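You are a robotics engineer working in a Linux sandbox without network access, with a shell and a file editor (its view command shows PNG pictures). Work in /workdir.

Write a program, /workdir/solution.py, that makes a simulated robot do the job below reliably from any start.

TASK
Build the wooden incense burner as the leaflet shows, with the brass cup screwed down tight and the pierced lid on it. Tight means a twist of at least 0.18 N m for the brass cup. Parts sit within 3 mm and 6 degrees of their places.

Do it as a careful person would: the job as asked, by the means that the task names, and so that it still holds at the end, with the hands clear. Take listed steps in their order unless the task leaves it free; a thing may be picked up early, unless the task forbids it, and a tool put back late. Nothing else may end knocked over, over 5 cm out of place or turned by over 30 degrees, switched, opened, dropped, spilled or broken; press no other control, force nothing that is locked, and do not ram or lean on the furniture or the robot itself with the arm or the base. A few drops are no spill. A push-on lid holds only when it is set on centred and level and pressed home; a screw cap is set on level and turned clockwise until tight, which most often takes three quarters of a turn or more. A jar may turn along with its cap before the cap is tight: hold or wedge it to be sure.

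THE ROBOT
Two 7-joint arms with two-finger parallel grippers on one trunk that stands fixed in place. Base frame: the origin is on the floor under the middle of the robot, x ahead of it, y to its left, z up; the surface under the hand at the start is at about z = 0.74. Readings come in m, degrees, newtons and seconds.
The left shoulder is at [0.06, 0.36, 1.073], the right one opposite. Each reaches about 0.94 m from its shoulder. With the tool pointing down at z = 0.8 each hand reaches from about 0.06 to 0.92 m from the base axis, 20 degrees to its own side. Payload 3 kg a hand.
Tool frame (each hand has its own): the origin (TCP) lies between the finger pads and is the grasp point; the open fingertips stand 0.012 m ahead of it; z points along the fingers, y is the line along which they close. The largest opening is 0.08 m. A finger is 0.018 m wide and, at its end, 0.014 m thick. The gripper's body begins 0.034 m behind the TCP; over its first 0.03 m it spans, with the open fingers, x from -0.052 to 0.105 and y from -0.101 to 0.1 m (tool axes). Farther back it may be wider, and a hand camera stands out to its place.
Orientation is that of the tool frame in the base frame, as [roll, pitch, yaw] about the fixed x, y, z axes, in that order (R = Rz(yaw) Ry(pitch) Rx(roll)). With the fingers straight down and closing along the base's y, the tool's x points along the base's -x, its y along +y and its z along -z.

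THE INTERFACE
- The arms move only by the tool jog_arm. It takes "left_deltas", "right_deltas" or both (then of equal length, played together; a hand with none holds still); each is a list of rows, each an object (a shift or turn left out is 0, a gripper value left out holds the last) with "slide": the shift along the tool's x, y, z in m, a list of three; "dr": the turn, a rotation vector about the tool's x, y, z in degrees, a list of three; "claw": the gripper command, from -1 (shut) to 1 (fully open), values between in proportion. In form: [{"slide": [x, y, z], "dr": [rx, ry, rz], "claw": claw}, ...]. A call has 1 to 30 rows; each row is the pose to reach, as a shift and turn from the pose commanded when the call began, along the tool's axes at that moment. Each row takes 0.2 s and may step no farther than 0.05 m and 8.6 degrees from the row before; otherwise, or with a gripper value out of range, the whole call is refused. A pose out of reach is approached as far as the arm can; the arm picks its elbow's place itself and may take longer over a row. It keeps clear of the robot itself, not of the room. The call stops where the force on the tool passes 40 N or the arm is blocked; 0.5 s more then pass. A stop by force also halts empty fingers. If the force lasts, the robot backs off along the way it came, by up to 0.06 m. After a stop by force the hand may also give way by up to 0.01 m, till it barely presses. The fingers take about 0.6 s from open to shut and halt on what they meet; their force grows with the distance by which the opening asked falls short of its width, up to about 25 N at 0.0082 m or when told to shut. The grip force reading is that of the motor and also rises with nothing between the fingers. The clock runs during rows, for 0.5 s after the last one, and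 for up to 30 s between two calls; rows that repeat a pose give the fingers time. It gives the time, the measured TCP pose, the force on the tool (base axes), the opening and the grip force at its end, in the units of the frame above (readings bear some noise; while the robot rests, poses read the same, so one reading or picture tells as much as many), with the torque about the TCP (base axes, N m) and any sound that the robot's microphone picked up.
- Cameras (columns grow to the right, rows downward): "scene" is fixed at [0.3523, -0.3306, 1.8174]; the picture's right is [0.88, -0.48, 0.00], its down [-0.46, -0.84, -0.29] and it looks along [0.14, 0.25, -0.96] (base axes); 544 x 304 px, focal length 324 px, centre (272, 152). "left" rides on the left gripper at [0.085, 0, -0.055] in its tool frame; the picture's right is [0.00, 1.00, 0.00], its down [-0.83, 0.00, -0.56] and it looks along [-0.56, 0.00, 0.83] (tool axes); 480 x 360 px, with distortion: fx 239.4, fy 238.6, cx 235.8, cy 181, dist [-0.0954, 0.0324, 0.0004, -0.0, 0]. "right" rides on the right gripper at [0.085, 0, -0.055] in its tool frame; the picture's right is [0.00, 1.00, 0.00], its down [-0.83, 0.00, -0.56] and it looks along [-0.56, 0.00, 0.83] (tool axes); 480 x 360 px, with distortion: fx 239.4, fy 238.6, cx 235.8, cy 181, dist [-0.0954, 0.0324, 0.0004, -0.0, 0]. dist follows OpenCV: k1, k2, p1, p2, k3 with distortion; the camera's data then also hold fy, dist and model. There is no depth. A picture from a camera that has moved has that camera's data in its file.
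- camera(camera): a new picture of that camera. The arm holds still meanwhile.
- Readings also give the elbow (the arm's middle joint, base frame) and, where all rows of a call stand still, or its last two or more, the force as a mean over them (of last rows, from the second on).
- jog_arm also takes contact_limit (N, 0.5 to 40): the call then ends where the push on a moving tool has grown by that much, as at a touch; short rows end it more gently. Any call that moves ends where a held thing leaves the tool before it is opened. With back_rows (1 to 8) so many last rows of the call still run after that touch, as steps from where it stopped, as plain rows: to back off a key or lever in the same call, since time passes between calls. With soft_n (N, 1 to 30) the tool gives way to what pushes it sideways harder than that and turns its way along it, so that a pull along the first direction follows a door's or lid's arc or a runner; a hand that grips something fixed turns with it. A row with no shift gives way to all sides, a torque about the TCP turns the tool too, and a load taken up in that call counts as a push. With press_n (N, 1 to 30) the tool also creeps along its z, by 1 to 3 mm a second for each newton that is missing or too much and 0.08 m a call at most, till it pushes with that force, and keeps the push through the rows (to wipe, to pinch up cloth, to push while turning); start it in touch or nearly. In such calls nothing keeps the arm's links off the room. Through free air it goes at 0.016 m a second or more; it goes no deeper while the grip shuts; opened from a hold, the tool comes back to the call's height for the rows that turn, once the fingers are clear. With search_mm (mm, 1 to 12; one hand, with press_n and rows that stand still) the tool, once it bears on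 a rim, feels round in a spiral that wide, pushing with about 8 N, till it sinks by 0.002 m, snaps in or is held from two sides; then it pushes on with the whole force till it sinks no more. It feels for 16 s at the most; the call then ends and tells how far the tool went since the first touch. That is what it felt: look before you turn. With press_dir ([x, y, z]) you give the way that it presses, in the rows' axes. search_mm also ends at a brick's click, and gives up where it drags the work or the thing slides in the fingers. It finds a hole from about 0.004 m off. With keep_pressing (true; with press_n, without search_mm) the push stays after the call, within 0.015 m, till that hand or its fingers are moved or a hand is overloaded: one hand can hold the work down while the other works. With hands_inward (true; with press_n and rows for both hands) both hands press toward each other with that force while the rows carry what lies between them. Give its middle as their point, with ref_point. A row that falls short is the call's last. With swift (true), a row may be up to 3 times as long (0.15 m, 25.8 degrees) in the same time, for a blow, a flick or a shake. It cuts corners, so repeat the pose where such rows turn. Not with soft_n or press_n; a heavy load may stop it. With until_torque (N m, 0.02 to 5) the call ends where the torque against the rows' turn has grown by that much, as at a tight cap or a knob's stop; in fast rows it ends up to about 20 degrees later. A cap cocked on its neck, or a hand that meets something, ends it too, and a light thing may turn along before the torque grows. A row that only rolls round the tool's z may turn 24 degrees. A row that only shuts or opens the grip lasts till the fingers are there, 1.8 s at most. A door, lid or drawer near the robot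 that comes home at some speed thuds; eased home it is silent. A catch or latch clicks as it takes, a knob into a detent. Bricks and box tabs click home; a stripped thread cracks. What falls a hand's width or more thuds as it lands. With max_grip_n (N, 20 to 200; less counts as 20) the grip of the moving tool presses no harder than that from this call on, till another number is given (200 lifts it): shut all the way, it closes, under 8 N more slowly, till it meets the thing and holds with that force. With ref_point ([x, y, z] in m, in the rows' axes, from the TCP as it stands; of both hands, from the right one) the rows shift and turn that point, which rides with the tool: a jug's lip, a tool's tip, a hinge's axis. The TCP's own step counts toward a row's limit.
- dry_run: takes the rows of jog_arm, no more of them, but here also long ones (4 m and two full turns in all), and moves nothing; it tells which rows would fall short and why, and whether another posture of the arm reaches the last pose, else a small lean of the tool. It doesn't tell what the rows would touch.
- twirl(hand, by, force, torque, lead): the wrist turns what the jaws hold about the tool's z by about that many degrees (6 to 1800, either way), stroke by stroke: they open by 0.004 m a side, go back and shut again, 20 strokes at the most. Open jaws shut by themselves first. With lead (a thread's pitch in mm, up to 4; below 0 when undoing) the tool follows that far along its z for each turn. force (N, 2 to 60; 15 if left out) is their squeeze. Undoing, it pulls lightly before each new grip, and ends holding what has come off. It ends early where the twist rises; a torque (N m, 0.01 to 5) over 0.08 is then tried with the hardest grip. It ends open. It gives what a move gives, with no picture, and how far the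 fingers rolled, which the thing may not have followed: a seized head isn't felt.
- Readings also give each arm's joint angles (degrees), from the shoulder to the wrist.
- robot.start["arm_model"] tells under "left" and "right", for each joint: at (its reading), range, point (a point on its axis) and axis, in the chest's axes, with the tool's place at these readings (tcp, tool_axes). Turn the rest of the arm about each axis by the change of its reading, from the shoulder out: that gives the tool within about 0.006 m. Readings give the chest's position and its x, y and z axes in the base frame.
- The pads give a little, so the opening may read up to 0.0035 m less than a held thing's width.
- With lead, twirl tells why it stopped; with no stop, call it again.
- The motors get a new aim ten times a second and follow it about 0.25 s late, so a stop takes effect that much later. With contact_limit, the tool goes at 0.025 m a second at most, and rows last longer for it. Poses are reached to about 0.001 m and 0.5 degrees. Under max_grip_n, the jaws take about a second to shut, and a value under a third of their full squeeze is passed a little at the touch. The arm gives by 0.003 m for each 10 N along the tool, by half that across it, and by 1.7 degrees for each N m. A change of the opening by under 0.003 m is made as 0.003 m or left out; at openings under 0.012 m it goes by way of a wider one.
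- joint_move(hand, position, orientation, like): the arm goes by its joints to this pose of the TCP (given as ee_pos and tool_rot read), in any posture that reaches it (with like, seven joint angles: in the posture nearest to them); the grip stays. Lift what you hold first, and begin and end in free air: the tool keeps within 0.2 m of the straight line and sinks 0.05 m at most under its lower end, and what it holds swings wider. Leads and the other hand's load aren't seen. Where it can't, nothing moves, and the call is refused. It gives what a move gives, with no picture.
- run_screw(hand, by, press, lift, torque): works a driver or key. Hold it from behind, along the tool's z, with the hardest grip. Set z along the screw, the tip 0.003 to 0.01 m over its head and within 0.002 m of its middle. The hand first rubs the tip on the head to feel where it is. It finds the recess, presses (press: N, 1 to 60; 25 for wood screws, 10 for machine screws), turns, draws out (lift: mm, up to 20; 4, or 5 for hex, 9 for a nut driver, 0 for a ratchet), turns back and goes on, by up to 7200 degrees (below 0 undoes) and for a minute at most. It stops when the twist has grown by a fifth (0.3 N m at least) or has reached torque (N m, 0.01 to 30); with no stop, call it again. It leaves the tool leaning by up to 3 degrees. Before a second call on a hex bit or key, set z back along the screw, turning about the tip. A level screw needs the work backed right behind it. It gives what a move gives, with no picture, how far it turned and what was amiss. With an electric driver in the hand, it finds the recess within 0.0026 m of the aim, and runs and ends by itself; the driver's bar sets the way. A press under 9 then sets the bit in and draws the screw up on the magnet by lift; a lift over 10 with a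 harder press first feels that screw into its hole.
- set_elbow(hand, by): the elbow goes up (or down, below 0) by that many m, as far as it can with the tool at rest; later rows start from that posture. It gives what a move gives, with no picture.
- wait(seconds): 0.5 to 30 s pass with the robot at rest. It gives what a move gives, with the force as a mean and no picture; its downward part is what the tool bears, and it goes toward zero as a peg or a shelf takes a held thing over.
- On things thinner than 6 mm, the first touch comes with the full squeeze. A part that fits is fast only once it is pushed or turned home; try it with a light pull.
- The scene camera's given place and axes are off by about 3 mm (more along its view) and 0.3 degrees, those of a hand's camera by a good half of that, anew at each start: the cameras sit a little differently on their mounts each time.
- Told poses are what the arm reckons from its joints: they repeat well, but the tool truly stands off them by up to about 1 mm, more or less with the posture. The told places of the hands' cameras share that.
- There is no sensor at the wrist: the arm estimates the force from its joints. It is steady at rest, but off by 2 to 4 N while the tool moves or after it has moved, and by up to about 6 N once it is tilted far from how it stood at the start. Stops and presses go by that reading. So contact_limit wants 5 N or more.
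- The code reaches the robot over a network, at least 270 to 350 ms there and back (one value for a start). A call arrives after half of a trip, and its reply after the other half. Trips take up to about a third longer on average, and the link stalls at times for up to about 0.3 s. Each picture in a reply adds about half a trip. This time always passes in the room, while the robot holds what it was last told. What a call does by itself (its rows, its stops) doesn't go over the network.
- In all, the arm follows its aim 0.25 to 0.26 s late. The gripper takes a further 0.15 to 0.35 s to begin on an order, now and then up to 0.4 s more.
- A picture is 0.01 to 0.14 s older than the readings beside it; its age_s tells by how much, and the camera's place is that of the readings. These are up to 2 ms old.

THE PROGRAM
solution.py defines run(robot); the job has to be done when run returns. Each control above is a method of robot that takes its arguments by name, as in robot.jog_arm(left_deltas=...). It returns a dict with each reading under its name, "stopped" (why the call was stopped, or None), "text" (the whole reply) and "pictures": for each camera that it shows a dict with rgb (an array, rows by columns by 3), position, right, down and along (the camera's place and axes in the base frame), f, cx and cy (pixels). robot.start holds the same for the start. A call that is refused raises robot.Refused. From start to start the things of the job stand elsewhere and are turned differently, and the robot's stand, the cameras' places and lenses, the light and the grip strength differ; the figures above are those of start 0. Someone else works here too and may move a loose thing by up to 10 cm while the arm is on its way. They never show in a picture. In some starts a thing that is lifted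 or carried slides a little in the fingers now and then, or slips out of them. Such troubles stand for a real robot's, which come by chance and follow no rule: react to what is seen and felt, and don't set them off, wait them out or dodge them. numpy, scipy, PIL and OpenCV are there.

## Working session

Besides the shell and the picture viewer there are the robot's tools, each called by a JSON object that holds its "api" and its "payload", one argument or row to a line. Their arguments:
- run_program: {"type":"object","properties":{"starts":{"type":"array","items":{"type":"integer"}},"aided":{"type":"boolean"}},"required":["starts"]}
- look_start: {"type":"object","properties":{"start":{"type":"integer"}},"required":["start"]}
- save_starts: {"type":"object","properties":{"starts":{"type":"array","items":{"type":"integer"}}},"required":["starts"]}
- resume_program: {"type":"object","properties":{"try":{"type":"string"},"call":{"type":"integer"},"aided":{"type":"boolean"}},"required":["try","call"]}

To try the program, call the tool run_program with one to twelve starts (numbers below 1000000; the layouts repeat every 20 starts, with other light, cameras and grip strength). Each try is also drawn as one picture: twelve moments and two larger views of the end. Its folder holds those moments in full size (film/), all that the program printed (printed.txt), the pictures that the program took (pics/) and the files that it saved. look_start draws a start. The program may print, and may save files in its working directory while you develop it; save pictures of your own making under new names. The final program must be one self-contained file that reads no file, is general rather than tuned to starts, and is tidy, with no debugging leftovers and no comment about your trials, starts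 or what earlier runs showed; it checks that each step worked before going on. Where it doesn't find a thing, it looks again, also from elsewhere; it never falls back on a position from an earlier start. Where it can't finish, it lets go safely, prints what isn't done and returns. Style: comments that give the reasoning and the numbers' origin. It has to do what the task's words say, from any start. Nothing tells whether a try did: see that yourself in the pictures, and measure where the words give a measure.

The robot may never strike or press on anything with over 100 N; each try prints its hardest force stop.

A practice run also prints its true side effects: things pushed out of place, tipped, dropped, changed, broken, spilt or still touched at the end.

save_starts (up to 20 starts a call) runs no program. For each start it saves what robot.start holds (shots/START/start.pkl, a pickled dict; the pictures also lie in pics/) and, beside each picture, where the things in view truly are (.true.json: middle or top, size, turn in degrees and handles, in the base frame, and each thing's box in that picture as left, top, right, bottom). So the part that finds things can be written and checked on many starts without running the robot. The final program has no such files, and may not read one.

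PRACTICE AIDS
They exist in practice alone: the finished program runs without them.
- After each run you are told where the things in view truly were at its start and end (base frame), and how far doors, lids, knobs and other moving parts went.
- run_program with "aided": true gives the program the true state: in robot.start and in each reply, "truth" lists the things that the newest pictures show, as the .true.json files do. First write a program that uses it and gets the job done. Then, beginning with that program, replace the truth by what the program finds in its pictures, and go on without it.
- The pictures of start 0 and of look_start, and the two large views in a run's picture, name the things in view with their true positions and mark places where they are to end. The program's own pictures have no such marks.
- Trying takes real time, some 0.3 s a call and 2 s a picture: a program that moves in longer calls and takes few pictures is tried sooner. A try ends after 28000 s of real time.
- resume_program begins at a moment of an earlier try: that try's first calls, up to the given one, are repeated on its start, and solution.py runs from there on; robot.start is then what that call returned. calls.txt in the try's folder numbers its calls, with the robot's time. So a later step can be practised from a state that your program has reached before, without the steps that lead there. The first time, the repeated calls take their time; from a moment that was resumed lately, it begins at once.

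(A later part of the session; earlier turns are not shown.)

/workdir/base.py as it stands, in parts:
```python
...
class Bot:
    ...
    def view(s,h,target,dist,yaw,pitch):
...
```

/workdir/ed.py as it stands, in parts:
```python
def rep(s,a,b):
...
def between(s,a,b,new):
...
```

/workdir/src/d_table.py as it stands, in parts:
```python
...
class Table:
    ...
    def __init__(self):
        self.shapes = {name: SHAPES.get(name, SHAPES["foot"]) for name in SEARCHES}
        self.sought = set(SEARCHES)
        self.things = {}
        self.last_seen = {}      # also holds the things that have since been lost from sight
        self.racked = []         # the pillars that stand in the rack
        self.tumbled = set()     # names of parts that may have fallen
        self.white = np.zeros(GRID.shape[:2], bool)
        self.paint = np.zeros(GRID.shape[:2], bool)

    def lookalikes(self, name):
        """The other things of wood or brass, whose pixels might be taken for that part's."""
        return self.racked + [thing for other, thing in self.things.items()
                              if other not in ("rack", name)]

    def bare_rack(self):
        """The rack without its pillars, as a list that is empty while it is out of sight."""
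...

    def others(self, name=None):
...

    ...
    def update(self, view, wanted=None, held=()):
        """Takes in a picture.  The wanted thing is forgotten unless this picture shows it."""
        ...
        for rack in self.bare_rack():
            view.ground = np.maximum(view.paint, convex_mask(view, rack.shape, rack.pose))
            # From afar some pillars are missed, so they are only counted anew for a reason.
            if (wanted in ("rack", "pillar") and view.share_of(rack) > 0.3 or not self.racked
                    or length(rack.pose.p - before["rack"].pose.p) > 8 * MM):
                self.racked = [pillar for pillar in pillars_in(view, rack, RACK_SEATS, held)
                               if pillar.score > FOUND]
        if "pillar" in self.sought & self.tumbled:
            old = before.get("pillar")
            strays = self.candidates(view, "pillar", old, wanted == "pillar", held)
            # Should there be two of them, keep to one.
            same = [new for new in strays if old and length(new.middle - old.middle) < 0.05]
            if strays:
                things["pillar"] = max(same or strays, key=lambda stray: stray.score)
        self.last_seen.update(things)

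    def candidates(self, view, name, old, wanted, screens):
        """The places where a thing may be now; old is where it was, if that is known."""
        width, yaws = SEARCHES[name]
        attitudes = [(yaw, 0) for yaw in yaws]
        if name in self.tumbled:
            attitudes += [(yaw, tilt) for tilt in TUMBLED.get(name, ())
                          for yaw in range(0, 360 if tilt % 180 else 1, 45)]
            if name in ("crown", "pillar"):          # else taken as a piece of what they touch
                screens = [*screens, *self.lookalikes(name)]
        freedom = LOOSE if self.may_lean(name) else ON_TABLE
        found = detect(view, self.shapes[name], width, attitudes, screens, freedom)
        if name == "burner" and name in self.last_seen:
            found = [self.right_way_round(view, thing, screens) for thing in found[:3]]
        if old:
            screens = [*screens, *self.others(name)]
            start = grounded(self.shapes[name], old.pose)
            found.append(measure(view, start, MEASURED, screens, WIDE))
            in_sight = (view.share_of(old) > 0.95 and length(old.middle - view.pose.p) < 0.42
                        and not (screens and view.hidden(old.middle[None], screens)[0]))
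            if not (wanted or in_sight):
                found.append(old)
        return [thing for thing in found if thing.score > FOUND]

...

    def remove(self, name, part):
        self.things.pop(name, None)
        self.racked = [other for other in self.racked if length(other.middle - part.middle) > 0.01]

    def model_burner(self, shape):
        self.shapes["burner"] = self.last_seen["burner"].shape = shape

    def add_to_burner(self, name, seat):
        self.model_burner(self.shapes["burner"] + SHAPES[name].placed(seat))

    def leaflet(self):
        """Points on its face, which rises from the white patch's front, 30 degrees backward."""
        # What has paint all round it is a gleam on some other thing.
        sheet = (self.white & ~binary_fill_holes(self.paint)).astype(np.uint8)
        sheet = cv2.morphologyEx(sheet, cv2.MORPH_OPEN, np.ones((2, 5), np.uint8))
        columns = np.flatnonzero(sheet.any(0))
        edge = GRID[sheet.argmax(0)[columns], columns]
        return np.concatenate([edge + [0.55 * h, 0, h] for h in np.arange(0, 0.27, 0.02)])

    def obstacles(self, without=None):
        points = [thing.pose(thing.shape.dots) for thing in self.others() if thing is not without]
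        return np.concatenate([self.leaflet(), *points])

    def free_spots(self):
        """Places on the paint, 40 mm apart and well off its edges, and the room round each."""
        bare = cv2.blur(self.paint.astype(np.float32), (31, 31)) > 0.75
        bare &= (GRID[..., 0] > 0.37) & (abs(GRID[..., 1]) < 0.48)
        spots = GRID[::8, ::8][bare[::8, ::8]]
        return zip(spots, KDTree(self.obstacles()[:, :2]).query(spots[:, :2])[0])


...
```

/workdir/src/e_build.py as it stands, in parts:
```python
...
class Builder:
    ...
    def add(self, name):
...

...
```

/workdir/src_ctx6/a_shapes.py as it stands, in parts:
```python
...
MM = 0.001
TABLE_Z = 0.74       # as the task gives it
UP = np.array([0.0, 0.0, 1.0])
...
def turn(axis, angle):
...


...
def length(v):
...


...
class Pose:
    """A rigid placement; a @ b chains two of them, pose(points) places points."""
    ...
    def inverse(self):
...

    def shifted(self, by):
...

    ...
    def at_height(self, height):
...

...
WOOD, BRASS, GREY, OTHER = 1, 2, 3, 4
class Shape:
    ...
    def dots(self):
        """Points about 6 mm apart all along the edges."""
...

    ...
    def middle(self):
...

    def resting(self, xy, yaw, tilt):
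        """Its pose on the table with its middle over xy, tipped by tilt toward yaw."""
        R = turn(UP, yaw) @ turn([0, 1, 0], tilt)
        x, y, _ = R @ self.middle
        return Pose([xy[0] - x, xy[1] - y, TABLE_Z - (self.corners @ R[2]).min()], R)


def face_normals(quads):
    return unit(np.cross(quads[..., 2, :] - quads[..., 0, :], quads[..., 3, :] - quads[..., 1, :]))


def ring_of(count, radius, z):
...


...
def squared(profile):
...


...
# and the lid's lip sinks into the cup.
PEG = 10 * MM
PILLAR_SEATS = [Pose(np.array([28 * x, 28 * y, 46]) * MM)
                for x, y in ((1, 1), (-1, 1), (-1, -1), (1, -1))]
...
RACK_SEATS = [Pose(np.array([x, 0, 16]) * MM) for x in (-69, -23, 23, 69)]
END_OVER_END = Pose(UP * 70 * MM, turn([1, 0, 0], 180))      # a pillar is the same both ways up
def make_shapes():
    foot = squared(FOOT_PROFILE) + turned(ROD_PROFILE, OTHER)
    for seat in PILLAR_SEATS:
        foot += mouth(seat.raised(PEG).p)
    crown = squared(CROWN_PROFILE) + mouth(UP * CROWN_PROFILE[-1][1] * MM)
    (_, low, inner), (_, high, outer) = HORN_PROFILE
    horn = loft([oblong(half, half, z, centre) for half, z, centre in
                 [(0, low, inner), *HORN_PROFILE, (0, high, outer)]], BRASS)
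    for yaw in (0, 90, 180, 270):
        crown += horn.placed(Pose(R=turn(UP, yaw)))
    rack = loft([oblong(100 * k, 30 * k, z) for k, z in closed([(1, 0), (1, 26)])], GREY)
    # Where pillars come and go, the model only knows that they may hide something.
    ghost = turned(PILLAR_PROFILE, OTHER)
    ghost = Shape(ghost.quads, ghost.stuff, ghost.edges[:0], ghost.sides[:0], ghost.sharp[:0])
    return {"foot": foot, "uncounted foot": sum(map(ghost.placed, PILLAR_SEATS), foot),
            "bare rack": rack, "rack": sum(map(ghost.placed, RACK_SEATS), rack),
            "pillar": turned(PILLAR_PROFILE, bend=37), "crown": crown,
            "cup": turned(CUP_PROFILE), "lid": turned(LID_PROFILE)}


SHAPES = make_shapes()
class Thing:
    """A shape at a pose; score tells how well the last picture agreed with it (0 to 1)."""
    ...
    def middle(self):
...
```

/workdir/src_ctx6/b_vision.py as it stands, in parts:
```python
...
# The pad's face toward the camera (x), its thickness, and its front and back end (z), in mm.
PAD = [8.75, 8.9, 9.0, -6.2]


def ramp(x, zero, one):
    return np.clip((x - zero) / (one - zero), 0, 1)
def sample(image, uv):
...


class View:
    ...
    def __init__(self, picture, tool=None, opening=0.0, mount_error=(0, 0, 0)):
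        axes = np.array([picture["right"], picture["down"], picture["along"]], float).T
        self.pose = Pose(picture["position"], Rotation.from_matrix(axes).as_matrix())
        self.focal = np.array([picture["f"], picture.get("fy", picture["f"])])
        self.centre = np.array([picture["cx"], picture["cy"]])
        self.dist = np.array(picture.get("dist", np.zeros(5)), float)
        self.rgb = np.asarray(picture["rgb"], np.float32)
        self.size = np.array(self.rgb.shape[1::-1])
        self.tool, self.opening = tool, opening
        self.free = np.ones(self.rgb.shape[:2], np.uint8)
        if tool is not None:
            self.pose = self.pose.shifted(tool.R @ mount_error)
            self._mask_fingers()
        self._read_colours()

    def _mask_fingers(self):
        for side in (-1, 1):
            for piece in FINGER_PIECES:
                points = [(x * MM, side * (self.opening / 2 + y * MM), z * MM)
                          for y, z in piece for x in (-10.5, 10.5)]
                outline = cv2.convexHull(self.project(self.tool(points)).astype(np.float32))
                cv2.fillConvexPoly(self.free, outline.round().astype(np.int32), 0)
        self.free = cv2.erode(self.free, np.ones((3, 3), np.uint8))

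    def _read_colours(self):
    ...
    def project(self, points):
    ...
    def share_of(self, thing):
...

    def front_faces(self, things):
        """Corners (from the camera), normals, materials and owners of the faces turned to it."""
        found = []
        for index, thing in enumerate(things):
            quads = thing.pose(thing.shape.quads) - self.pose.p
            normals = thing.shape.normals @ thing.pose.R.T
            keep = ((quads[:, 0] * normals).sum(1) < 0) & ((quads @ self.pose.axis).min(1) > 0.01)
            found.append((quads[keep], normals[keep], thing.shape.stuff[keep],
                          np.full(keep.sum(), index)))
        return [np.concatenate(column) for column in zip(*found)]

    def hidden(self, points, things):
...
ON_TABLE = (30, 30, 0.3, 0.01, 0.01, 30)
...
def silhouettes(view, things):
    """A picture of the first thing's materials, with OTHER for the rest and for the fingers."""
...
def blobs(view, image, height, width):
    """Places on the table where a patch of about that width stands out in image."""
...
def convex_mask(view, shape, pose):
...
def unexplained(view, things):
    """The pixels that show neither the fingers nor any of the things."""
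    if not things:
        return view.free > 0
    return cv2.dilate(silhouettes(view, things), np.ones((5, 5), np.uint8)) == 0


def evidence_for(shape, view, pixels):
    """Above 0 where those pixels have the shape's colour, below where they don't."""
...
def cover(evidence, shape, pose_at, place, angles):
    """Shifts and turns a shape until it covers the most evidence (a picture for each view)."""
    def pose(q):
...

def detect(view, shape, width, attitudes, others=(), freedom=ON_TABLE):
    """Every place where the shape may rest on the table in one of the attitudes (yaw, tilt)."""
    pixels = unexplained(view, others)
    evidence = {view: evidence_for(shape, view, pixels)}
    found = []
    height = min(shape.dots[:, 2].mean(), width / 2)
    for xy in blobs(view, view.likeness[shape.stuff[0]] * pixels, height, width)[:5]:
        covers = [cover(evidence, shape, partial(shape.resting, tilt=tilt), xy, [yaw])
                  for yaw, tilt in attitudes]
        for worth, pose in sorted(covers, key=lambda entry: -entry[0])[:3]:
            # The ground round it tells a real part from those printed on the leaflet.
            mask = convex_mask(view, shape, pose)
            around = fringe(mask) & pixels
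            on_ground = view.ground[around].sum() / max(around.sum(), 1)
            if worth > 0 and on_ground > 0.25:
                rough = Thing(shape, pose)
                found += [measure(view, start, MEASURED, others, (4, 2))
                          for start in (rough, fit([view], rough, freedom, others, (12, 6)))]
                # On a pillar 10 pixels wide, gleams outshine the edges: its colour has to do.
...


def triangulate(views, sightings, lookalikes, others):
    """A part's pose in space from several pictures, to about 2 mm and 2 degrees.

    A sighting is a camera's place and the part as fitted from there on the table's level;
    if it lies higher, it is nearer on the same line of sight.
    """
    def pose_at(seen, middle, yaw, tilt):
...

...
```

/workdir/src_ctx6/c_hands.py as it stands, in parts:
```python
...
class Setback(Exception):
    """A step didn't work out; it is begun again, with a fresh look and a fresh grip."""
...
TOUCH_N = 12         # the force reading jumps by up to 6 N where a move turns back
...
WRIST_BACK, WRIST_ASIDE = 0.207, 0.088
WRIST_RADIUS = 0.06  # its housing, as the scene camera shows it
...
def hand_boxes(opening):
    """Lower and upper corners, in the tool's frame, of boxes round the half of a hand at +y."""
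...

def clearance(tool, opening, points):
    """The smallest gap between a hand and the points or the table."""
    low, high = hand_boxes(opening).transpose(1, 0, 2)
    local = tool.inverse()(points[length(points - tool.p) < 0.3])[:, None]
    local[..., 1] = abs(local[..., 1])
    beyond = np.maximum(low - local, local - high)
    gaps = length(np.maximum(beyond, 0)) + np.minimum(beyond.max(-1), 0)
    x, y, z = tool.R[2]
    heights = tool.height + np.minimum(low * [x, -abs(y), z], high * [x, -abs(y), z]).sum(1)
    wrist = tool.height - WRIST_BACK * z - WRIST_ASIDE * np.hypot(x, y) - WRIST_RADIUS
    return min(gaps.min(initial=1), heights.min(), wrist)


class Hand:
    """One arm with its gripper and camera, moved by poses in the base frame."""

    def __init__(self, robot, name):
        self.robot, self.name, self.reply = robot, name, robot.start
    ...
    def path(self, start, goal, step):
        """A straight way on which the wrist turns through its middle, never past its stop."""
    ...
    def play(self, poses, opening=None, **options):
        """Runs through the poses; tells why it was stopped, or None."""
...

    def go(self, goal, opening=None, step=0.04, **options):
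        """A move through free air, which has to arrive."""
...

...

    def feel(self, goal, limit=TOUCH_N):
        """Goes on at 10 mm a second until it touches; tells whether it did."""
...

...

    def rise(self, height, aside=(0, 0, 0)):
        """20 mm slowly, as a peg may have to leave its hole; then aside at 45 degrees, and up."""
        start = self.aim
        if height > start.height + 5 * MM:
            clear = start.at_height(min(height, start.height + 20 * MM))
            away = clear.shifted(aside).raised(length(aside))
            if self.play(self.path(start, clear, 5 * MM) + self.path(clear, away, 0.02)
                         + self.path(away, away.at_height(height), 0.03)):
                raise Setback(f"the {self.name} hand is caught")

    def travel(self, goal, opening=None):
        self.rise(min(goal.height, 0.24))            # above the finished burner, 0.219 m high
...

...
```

```bash
cd /workdir && cat > /tmp/e1.py <<'E'
from ed import *
# ---------------- shapes
s=open('src/a_shapes.py').read()
s=rep(s,'PEG = 10 * MM\n','PEG, FOOT_TOP = 10 * MM, 56 * MM\n')
s=rep(s,'''    return {"foot": foot, "uncounted foot": sum(map(ghost.placed, PILLAR_SEATS), foot),
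''','''    return {"foot": foot, "uncounted foot": sum(map(ghost.placed, PILLAR_SEATS), foot),
            "foot's top": squared([(40, 56), (40, 57)]),
''')
s=between(s,'    def resting(self','\n\ndef face_normals','''    def resting(self, xy, yaw, tilt, floor=0.0):
        """Its pose on a floor of that height with its middle over xy, tipped by tilt toward yaw."""
        R = turn(UP, yaw) @ turn([0, 1, 0], tilt)
        x, y, _ = R @ self.middle
        return Pose([xy[0] - x, xy[1] - y, TABLE_Z + floor - (self.corners @ R[2]).min()], R)
''')
open('src/a_shapes.py','w').write(s)
# ---------------- vision
s=open('src/b_vision.py').read()
s=rep(s,'PAD = [8.75, 8.9, 9.0, -6.2]\n','''PAD = [8.75, 8.9, 9.0, -6.2]
# A point on the palm's edge, which fills a picture's last rows and is as grey as the rack.
PALM_EDGE = np.array([32, 45, -36]) * MM
''')
s=rep(s,'''        self.free = cv2.erode(self.free, np.ones((3, 3), np.uint8))
''','''        self.free[int(self.project(self.tool(PALM_EDGE))[1]):] = 0
        self.free = cv2.erode(self.free, np.ones((3, 3), np.uint8))
''')
s=s.replace('_mask_fingers','_mask_hand')
s=rep(s,'''        self.free = np.ones(self.rgb.shape[:2], np.uint8)
''','''        self.free = np.ones(self.rgb.shape[:2], np.uint8)
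        self.foot_top = np.zeros(self.rgb.shape[:2], bool)       # marked while a pillar is sought
''')
s=rep(s,'''    def front_faces(self, things):''','''    def would_show(self, thing, screens):
        """Whether a thing is so near and so plainly in view that it couldn't be missed."""
        return (self.share_of(thing) > 0.95 and length(thing.middle - self.pose.p) < 0.42
                and not (screens and self.hidden(thing.middle[None], screens)[0]))

    def front_faces(self, things):''')
s=rep(s,'''    """The pixels that show neither the fingers nor any of the things."""
    if not things:
        return view.free > 0
    return cv2.dilate(silhouettes(view, things), np.ones((5, 5), np.uint8)) == 0
''','''    """The pixels that show neither the fingers nor any of the things, but for the foot's top."""
    if not things:
        return view.free > 0
    return (cv2.dilate(silhouettes(view, things), np.ones((5, 5), np.uint8)) == 0) | view.foot_top
''')
s=between(s,'def detect(','        for worth, pose in sorted(covers','''def likely_places(view, shape, width, pixels):
    """Where patches of the shape's colour show, each with the height of a floor under it."""
    image = view.likeness[shape.stuff[0]] * pixels
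    image[view.foot_top & (image < 0.5)] = 0     # bare wood passes for brass by 0.4
    height = min(shape.dots[:, 2].mean(), width / 2)
    for xy in blobs(view, image, height, width)[:5]:
        yield xy, 0
        # The same patch may be nearer on its line of sight, over the foot.
        eye = view.pose
        nearer = xy + (eye.p[:2] - xy) * FOOT_TOP / (eye.height - height)
        uv = view.project(np.r_[nearer, TABLE_Z + FOOT_TOP] + ring_of(12, 20 * MM, 0))
        if sample(view.foot_top.astype(np.float32), uv).any():
            yield nearer, FOOT_TOP


def detect(view, shape, width, attitudes, others=(), freedom=ON_TABLE):
    """Every place where the shape may rest in one of the attitudes (yaw, tilt)."""
    pixels = unexplained(view, others)
    evidence = {view: evidence_for(shape, view, pixels)}
    found = []
    for xy, floor in likely_places(view, shape, width, pixels):
        covers = [cover(evidence, shape, partial(shape.resting, tilt=tilt, floor=floor), xy, [yaw])
                  for yaw, tilt in attitudes]
''')
s=rep(s,'def triangulate(','''def distinct(view, things):
    """Of things that claim the same pixels, only the one that fits best."""
    kept, taken = [], np.zeros_like(view.free)
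    for thing in sorted(things, key=lambda thing: -thing.score):
        mask = convex_mask(view, thing.shape, thing.pose)
        if (mask & taken).sum() <= 0.3 * mask.sum():
            kept.append(thing)
            taken |= mask
    return kept


def triangulate(''')
s=rep(s,'''    A sighting is a camera's place and the part as fitted from there on the table's level;
    if it lies higher, it is nearer on the same line of sight.
''','''    A sighting is a camera's place and the part as fitted from there; if it lies higher than
    was supposed, it is nearer on the same line of sight.
''')
open('src/b_vision.py','w').write(s)
# ---------------- hands
s=open('src/c_hands.py').read()
s=between(s,'def clearance(','\n\nclass Hand','''def clearance(tool, opening, points):
    """The smallest gap between a hand and the points."""
    low, high = hand_boxes(opening).transpose(1, 0, 2)
    local = tool.inverse()(points[length(points - tool.p) < 0.3])[:, None]
    local[..., 1] = abs(local[..., 1])
    beyond = np.maximum(low - local, local - high)
    return (length(np.maximum(beyond, 0)) + np.minimum(beyond.max(-1), 0)).min(initial=1)


def table_gap(tool, opening):
    """The height of the lowest point of a hand and its wrist."""
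    low, high = hand_boxes(opening).transpose(1, 0, 2)
    x, y, z = tool.R[2]
    boxes = np.minimum(low * [x, -abs(y), z], high * [x, -abs(y), z]).sum(1)
    wrist = -WRIST_BACK * z - WRIST_ASIDE * np.hypot(x, y) - WRIST_RADIUS
    return tool.height + min(boxes.min(), wrist)
''')
s=between(s,'    def go(self','    def feel(','''    def follow(self, stations, opening=None, step=0.04, slack=0.0, **options):
        """A move through free air, which has to arrive; a touch within slack of its end does."""
        legs = zip([self.aim, *stations], stations)
        poses = [pose for start, end in legs for pose in self.path(start, end, step)]
        stopped = self.play(poses, opening, **options)
        if length(self.pose.p - stations[-1].p) >= (slack if stopped else 15 * MM):
            raise Setback(f"the {self.name} hand didn't get through ({stopped or 'out of reach'})")

    def go(self, goal, opening=None, step=0.04):
        self.follow([goal], opening, step)

    def creep(self, goal, slack=0.0):
        self.follow([goal], step=5 * MM, slack=slack, contact_limit=TOUCH_N)

''')
s=between(s,'    def rise(self','    def travel(','''    def rise(self, height, aside=(0, 0, 0)):
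        """20 mm slowly, as a peg may have to leave its hole; then up and aside."""
        start = self.aim
        if height > start.height + 5 * MM:
            clear = start.at_height(min(height, start.height + 20 * MM))
            away = clear.shifted(aside).at_height(height)
            if self.play(self.path(start, clear, 5 * MM) + self.path(clear, away, 0.025)):
                raise Setback(f"the {self.name} hand is caught")

''')
open('src/c_hands.py','w').write(s)
# ---------------- table
s=open('src/d_table.py').read()
s=rep(s,'''        self.tumbled = set() ''','''        self.strays = []         # fallen pillars besides the one among the things
        self.tumbled = set() ''')
s=rep(s,'''        return self.racked + [thing for other, thing in self.things.items()
                              if other not in ("rack", name)]
''','''        things = [thing for other, thing in self.things.items() if other not in ("rack", name)]
        return self.racked + self.strays + things
''')
s=between(s,'            old = before.get("pillar")','    def candidates(','''            self.find_strays(view, before.get("pillar"), wanted == "pillar", held)
        self.last_seen.update(things)

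    def find_strays(self, view, old, wanted, held):
        """Looks for fallen pillars; of several, the one to be fetched stays the same."""
        earlier, self.strays = self.strays, []
        screens = [*held, *self.others("pillar")]
        if "burner" in self.things:
            top = Thing(SHAPES["foot's top"], self.things["burner"].pose)
            covered = (silhouettes(view, [top, *screens]) != WOOD).astype(np.uint8)
            view.foot_top = cv2.dilate(covered, np.ones((3, 3), np.uint8)) == 0
            view.ground = np.maximum(view.ground, view.foot_top)
        unseen = [stray for stray in earlier if not view.would_show(stray, screens)]
        strays = distinct(view, self.candidates(view, "pillar", old, wanted, held) + unseen)
        if old:
            strays.sort(key=lambda stray: length(stray.middle - old.middle))
        if strays:
            self.things["pillar"], *self.strays = strays[:4]

''')
s=between(s,'            in_sight = (view','                found.append(old)','''            if not (wanted or view.would_show(old, screens)):
''')
s=between(s,'    def remove(self','    def model_burner','''    def remove(self, name, part):
        """Forgets a part that has been lifted."""
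        if part in self.racked:
            self.racked.remove(part)
        else:
            self.things.pop(name, None)

    def put(self, name, pose):
        """Notes a part that has been set down."""
        if name == "pillar" and name in self.things:
            self.strays.append(self.things[name])
        self.tumbled.add(name)
        self.things[name] = Thing(SHAPES[name], pose)

    def pass_over(self, name):
        """Forgets a part that can't be got at; another fallen pillar may take its place."""
        self.things.pop(name, None)
        if name == "pillar" and self.strays:
            self.things[name] = self.strays.pop()

    def forget_strays(self):
        self.things.pop("pillar", None)
        self.strays = []

''')
s=rep(s,'''        # What has paint all round it is a gleam on some other thing.
        sheet = (self.white & ~binary_fill_holes(self.paint)).astype(np.uint8)
''','''        # White with paint all round it is a gleam, and with none before it, the robot itself.
        behind_paint = np.maximum.accumulate(self.paint) & ~binary_fill_holes(self.paint)
        sheet = (self.white & behind_paint).astype(np.uint8)
''')
s=rep(s,'''    def free_spots(self):''','''    def tall_obstacles(self):
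        """What a low carry could meet, reckoning with an unseen pillar in any of the rack's seats."""
        tops = [(rack.pose @ seat @ END_OVER_END).p
                for rack in self.bare_rack() for seat in RACK_SEATS]
        points = np.vstack([self.obstacles(), *tops])
        return points[points[:, 2] > TABLE_Z + 65 * MM]

    def free_spots(self):''')
open('src/d_table.py','w').write(s)
E
PYTHONPATH=. python /tmp/e1.py && sed -n 1,30p src/e_build.py | head -5; sed -n 252,300p src/e_build.py; sed -n 375,440p src/e_build.py
```

```text
# ---------------------------------------------------------------- ways to grip

# Height and width of the pillar's upper collar, of the cup's wall above the crown's rim and
# of the lid's knob.
HOLDS = {"pillar": (56 * MM, 17 * MM), "cup": (44 * MM, 53 * MM), "lid": (44 * MM, 15 * MM)}

    # ------------------------------------------------------------ picking up, setting down

    def fetch(self, name):
        """Takes a part; one that doesn't stand upright is first stood on the table."""
        for _ in range(4):
            if self.pick(name).pose.tilt < 2:
                return
            self.set_down()
        raise Setback(f"the {name} won't stand")

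    def pick(self, name):
        """Grips a part and lifts it; gives the part as it stood."""
        thing, option = self.hover_over(name)
        racked = thing in self.table.racked
        thing, option = self.close_in(name, thing, option)
        hand = self.hand
        hand.creep(option.tool)
        hand.grip(0)
        log('grip', name, hand.width, hand.pose.inverse() @ thing.pose)  #DEV
        lying = thing.pose.tilt > LYING and name != "crown"
        least = 4 * MM if lying else option.width - 6 * MM           # the pads give
        if not least < hand.width < option.width + 2 * MM:
            self.let_go(option.opening)
            self.table.tumbled.add(name)
            raise Setback(f"the fingers didn't close on the {name}")
        grip = hand.pose.inverse() @ thing.pose
        if lying and hand.width < 20 * MM:                           # it now lies along the pads
            grip = Pose(R=swing(grip.axis, grip.axis * [1, 0, 1])) @ grip
        if name == "pillar" and grip.inverse().p[2] < 35 * MM:
            grip = grip @ END_OVER_END
        self.part, self.grip, self.taken = name, grip, hand.pose
        self.table.remove(name, thing)
        # Soon away from over the rack, where a falling pillar would knock the others about.
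        hand.rise(self.carry_height() + 55 * MM, (-0.06, 0, 0) if racked else option.aside)
        return thing

    def hover_over(self, name):
        """Goes above a part and looks; follows it if someone has moved it meanwhile."""
        self.find("burner")
        self.search(name, lambda: self.loose(name))
        height = self.carry_height() + 30 * MM
        for _ in range(4):
            known = self.table.things.get(name)
            fallen = known and name != "crown" and (name == "pillar" or known.pose.tilt > LYING)
            if fallen:
                self.pin_down(name)
            thing, option = self.choose_grasp(name, height)
            self.hand.travel(above(option, height), option.opening)

    def choose_set_down(self, height):
        """Upright, or tilted no more than it recovers from; else where it can be stood up next."""
        lean = yaw_and_lean(self.grip.inverse())[1]
        for slack in RIGHTS_ITSELF[self.part]:
            eased = lean - unit(lean) * min(slack, length(lean))
            option = self.choose(self.ways_to_set_down(eased), height)
            if option:
                return option
        points = self.table.obstacles()
        options = []
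        lean = yaw_and_lean(self.taken)[1]
        if (self.taken @ self.grip).tilt > UPSIDE_DOWN:
            lean = (0, -30, 0)                           # onto its side, as far as the camera lets
        for option in self.ways_to_set_down(lean):
            next_grasp = grasps(self.part, option.tool @ self.grip)[0]
            options.append(option._replace(penalty=option.penalty + self.cost(next_grasp, points)))
        return self.choose(options, height)

    def set_down(self):
        """Puts the held part on a free spot of the table and looks how it stands."""
        hand, name = self.hand, self.part
        height = self.carry_height() + 55 * MM
        hand.rise(height)
        option = self.choose_set_down(height)
        if not option:
            raise Setback(f"there is no room to set the {name} down")
        hand.go(option.tool.at_height(height), step=0.03)
        hand.go(option.tool.raised(30 * MM))             # it may have slid down by that much
        hand.feel(option.tool.raised(-1.5 * MM), 8)
        log('down', hand.pose, hand.reading('wrist_force'), hand.reply['stopped'])  #DEV
        self.table.tumbled.add(name)
        self.table.things[name] = Thing(SHAPES[name], option.tool @ self.grip)
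        self.let_go(option.opening)
        hand.travel(hand_pose(option.tool.at_height(height).p, yaw_and_lean(option.tool)[0]))
        self.look(name)
        hand.unwind()

    # ------------------------------------------------------------ joining

    def hover_at(self, seat):
        """Carries the part over a seat and looks; gives the seat, turned as suits the hand."""
        yaws = range(0, 360, 90) if self.part == "crown" else np.arange(22.5, 360, 45)
        seats = [seat @ Pose(R=turn(UP, yaw)) for yaw in yaws]
        if self.part != "crown":
            self.grip = without_spin(self.grip, Pose(R=DOWN))
        for _ in range(4):
            hold = self.grip.inverse()
            height = self.carry_height() + hold.p[2]
            self.hand.rise(height)
            pose = self.find("burner").pose
            option = self.choose([Option(pose @ seat @ hold, self.release_opening(), seat=seat)
                                  for seat in seats], height)
            if not option:
                raise Setback(f"held like this, the {self.part} can't be brought to its seat")
            self.hand.go(option.tool.at_height(height), step=0.03)
            self.look("burner")
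            if "burner" in self.table.things:
                moved = (pose @ seat).inverse() @ self.table.things["burner"].pose @ seat
                slid = length(self.grip.inverse().p - hold.p)
                if length(moved.p) < 8 * MM and abs(wrap(moved.yaw)) < 5 and slid < 5 * MM:
                    return option.seat
        raise Moved("the burner isn't where it was")

    def compare(self, seat):
        """The held part's pose and that of its seat, both from one new picture."""
```

```bash
cd /workdir && ls && wc -l src/* && cat build.sh && cat src/a_shapes.py
```

```text
__pycache__
aided.py
base.py
build.sh
cal1.py
cal2.py
cal3.py
cal4.py
cams.pkl
crop.py
dev.py
devlog.py
e1.py
ed.py
geo.py
hem.pkl
lay.py
lg.sh
lp.py
mont.py
names.py
pics
runs
shots
solution.py
solution_final_v1.py
src
src_ctx2
src_ctx4
src_ctx5
src_ctx6
start0
t1.py
t10.py
t11.py
t12.py
t13.py
t14.py
t15.py
t16.py
t17.py
t18.py
t19.py
t2.py
t20.py
t21.py
t22.py
t23.py
t24.py
t25.py
t26.py
t27.py
t28.py
t29.py
t3.py
t30.py
t31.py
t32.py
t33.py
t34.py
t35.py
t36.py
t37.py
t4.py
t5.py
t6.py
t7.py
t8.py
t9.py
v
x1.py
xb.sh
xd.py
xi.py
xj.py
xr.py
xs.py
  275 src/a_shapes.py
  460 src/b_vision.py
  211 src/c_hands.py
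  220 src/d_table.py
  728 src/e_build.py
 1894 total
#!/bin/bash
# build.sh [final]  : dev build has log.txt + pkl pictures; final strips #DEV lines
cd /workdir
if [ "$1" = final ]; then cat src/*.py | grep -v '#DEV$' > solution.py; else cat src/*.py devlog.py $1 > solution.py; fi
python -m py_compile solution.py && wc -l solution.py
"""Builds the wooden incense burner: four pillars, the crown, the screwed cup, the lid.

Every part is found by fitting the edges of a small 3-D model to a picture from a hand's
camera.  Just before two parts are joined, the held part and the burner are measured in
one and the same picture, so that errors of the arm and of the camera's mount drop out.
Each step is checked by sight; one that went wrong is begun again from what is then seen,
and a part that has fallen is sought, picked up and stood upright first.

Lengths are in metres and angles in degrees unless a name or comment says otherwise.
"""
from collections import namedtuple
from contextlib import suppress
from functools import cached_property, partial

import cv2
import numpy as np
from scipy.ndimage import binary_fill_holes
from scipy.spatial import KDTree
from scipy.spatial.transform import Rotation

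MM = 0.001
TABLE_Z = 0.74       # as the task gives it
UP = np.array([0.0, 0.0, 1.0])


# ---------------------------------------------------------------- poses

def turn(axis, angle):
    return Rotation.from_rotvec(unit(axis) * angle, degrees=True).as_matrix()


def rotvec(matrix):
    return Rotation.from_matrix(matrix).as_rotvec(degrees=True)


def rotmat(vector):
    return Rotation.from_rotvec(vector, degrees=True).as_matrix()


def length(v):
    return np.linalg.norm(v, axis=-1)


def unit(v):
    v = np.asarray(v, float)
    return v / np.maximum(length(v), 1e-12)[..., None]


def wrap(angle, period=360.0):
    return (angle + period / 2) % period - period / 2


def bearing(v):
    return np.degrees(np.arctan2(v[1], v[0]))


def angle_between(a, b):
    return np.degrees(np.arctan2(length(np.cross(a, b)), np.dot(a, b)))


def swing(a, b):
    """The smallest rotation that takes direction a to direction b."""
    return turn(np.cross(a, b), angle_between(a, b))


class Pose:
    """A rigid placement; a @ b chains two of them, pose(points) places points."""

    def __init__(self, p=(0, 0, 0), R=None):
        self.p = np.array(p, float)
        self.R = np.eye(3) if R is None else R

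    def __call__(self, points):
        return np.asarray(points, float) @ self.R.T + self.p

    def __matmul__(self, other):
        return Pose(self(other.p), self.R @ other.R)

    def inverse(self):
        return Pose(-self.R.T @ self.p, self.R.T)

    def shifted(self, by):
        return Pose(self.p + by, self.R)

    def raised(self, by):
        return self.shifted(UP * by)

    def at_height(self, height):
        return self.raised(height - self.height)

    @property
    def height(self):
        return self.p[2] - TABLE_Z

    @property
    def axis(self):
        return self.R[:, 2]

    @property
    def yaw(self):
        return bearing(self.R[:, 1]) - 90

    @property
    def tilt(self):
        return angle_between(self.axis, UP)


def without_spin(pose, like):
    """A round part's pose, spun about its own axis so as to be as near to another as it gets."""
    return Pose(pose.p, swing(like.axis, pose.axis) @ like.R)


# ---------------------------------------------------------------- models of the parts

WOOD, BRASS, GREY, OTHER = 1, 2, 3, 4


class Shape:
    """A mesh of flat quads, with the edges between them that a picture can show."""

    def __init__(self, quads, stuff, edges, sides, sharp):
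        self.quads, self.stuff = quads, stuff    # corners and material of each face
        self.edges, self.sides = edges, sides    # ends of each edge, normals on its two sides
        self.sharp = sharp                       # edges that show inside the outline too
        self.normals = face_normals(quads)
        self.corners = np.unique(edges.reshape(-1, 3).round(6), axis=0)

    @cached_property
    def dots(self):
        """Points about 6 mm apart all along the edges."""
        start, end = self.edges.transpose(1, 0, 2)
        points = np.linspace(start, end, 35).reshape(-1, 3)
        return points[np.unique((points / (6 * MM)).round(), axis=0, return_index=True)[1]]

    @cached_property
    def body(self):
        """The corners of what is made of the main material: no horns, no pillars, no rod."""
        return np.unique(self.quads[self.stuff == self.stuff[0]].reshape(-1, 3).round(6), axis=0)

    def placed(self, pose):
        return Shape(pose(self.quads), self.stuff, pose(self.edges), self.sides @ pose.R.T,
                     self.sharp)

    def __add__(self, other):
        fields = ("quads", "stuff", "edges", "sides", "sharp")
        return Shape(*(np.concatenate([getattr(self, f), getattr(other, f)]) for f in fields))

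    @property
    def middle(self):
        return (self.corners.min(0) + self.corners.max(0)) / 2

    def resting(self, xy, yaw, tilt, floor=0.0):
        """Its pose on a floor of that height with its middle over xy, tipped by tilt toward yaw."""
        R = turn(UP, yaw) @ turn([0, 1, 0], tilt)
        x, y, _ = R @ self.middle
        return Pose([xy[0] - x, xy[1] - y, TABLE_Z + floor - (self.corners @ R[2]).min()], R)


def face_normals(quads):
    return unit(np.cross(quads[..., 2, :] - quads[..., 0, :], quads[..., 3, :] - quads[..., 1, :]))


def ring_of(count, radius, z):
    a = np.arange(count) * 2 * np.pi / count
    radius *= 1 + (np.pi / count) ** 2 / 6       # a polygon as wide as the circle on average
    return np.c_[radius * np.cos(a), radius * np.sin(a), np.full(count, z)]


def oblong(half_x, half_y, z, centre=0.0):
    signs = np.array([[1, -1], [1, 1], [-1, 1], [-1, -1]])
    return np.c_[signs * [half_x, half_y] + centre, np.full(4, z)]


def loft(rings, stuff, bend=63):
    """The surface through rings (mm, anticlockwise), listed up the outside and then inward.

    Where two faces meet at more than bend degrees, the edge between them counts as visible.
    """
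    a = np.array(rings, float) * MM
    b = np.roll(a, -1, axis=1)
    quads = np.stack([a[:-1], b[:-1], b[1:], a[1:]], axis=2)
    n = face_normals(quads)

    def pairs(*couples):
        return np.concatenate([np.stack(c, axis=2).reshape(-1, 2, 3) for c in couples])

    edges = pairs((a[1:-1], b[1:-1]), (a[:-1], a[1:]))
    sides = pairs((n[:-1], n[1:]), (n, np.roll(n, 1, axis=1)))
    sharp = (sides[:, 0] * sides[:, 1]).sum(1) < np.cos(np.radians(bend))
    quads = quads.reshape(-1, 4, 3)
    return Shape(quads, np.full(len(quads), stuff), edges, sides, sharp)


def closed(profile):
    return [(0, profile[0][1]), *profile, (0, profile[-1][1])]


def turned(profile, stuff=BRASS, bend=63):
    count = 32 if max(r for r, _ in profile) > 10 else 12
    return loft([ring_of(count, r, z) for r, z in closed(profile)], stuff, bend)


def squared(profile):
    return loft([oblong(half, half, z) for half, z in closed(profile)], WOOD)


def mouth(at):
    """The rim of a hole in a face that looks up."""
    a = ring_of(16, HOLE_RADIUS, 0) * MM + at
    edges = np.stack([a, np.roll(a, -1, axis=0)], axis=1)
    return Shape(np.zeros((0, 4, 3)), np.zeros(0, int), edges, np.tile(UP, (16, 2, 1)),
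                 np.ones(16, bool))


# Profiles as (radius or half width, height) in mm, measured on close-up pictures of the
# parts.  A part's own origin is the middle of its underside.
FOOT_PROFILE = [(58, 0), (58, 11.7), (53.5, 11.7), (41.7, 34.3), (41.7, 56)]
ROD_PROFILE = [(2.7, 56), (2.7, 131)]
CROWN_PROFILE = [(41.8, 0), (41.8, 15.5), (53.2, 43.4), (46.8, 43.4), (36.2, 15.5)]
HORN_PROFILE = [(6.9, 43.4, 46.3), (2.1, 61.5, 55.9)]        # third: offset along x and y
PILLAR_PROFILE = [(3, 0), (4, 1.8), (4, 10), (8.5, 10), (8.5, 13), (4.5, 17), (7.8, 28),
                  (7.8, 42), (4.5, 53), (8.5, 57), (8.5, 60), (4, 60), (4, 68.2), (3, 70)]
CUP_PROFILE = [(17.9, 0), (17.9, 3.4), (9.8, 7), (9.8, 14), (24.8, 21), (26.5, 28.3), (26.5, 52.7),
               (23.4, 52.7), (23.4, 24.2)]
LID_PROFILE = [(20, 0), (22.5, 8), (27.3, 8), (27.3, 9.3), (25, 12.5), (20.5, 20.7), (13.3, 28.7),
               (4, 32.8), (4, 36.7), (7.3, 38.3), (7.3, 48.1), (2.5, 53.7)]
HOLE_RADIUS = 4.4

# Where the parts belong in the foot's frame: the pillars' 10 mm pegs sink into the foot and
# the crown, the cup rests on the rod's thread until it is screwed down onto the crown's floor,
# and the lid's lip sinks into the cup.
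PEG, FOOT_TOP = 10 * MM, 56 * MM
PILLAR_SEATS = [Pose(np.array([28 * x, 28 * y, 46]) * MM)
                for x, y in ((1, 1), (-1, 1), (-1, -1), (1, -1))]
SEATS = {"crown": Pose(UP * 106 * MM), "cup": Pose(UP * 125 * MM), "lid": Pose(UP * 166 * MM)}
SCREWED_DOWN = Pose(UP * 121 * MM)
RACK_SEATS = [Pose(np.array([x, 0, 16]) * MM) for x in (-69, -23, 23, 69)]
END_OVER_END = Pose(UP * 70 * MM, turn([1, 0, 0], 180))      # a pillar is the same both ways up


def make_shapes():
    foot = squared(FOOT_PROFILE) + turned(ROD_PROFILE, OTHER)
    for seat in PILLAR_SEATS:
        foot += mouth(seat.raised(PEG).p)
    crown = squared(CROWN_PROFILE) + mouth(UP * CROWN_PROFILE[-1][1] * MM)
    (_, low, inner), (_, high, outer) = HORN_PROFILE
    horn = loft([oblong(half, half, z, centre) for half, z, centre in
                 [(0, low, inner), *HORN_PROFILE, (0, high, outer)]], BRASS)
    for yaw in (0, 90, 180, 270):
        crown += horn.placed(Pose(R=turn(UP, yaw)))
    rack = loft([oblong(100 * k, 30 * k, z) for k, z in closed([(1, 0), (1, 26)])], GREY)
    # Where pillars come and go, the model only knows that they may hide something.
    ghost = turned(PILLAR_PROFILE, OTHER)
    ghost = Shape(ghost.quads, ghost.stuff, ghost.edges[:0], ghost.sides[:0], ghost.sharp[:0])
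    return {"foot": foot, "uncounted foot": sum(map(ghost.placed, PILLAR_SEATS), foot),
            "foot's top": squared([(40, 56), (40, 57)]),
            "bare rack": rack, "rack": sum(map(ghost.placed, RACK_SEATS), rack),
            "pillar": turned(PILLAR_PROFILE, bend=37), "crown": crown,
            "cup": turned(CUP_PROFILE), "lid": turned(LID_PROFILE)}


SHAPES = make_shapes()


class Thing:
    """A shape at a pose; score tells how well the last picture agreed with it (0 to 1)."""

    def __init__(self, shape, pose, score=0.0):
        self.shape, self.pose, self.score = shape, pose, score

    @property
    def middle(self):
        return self.pose(self.shape.middle)
```

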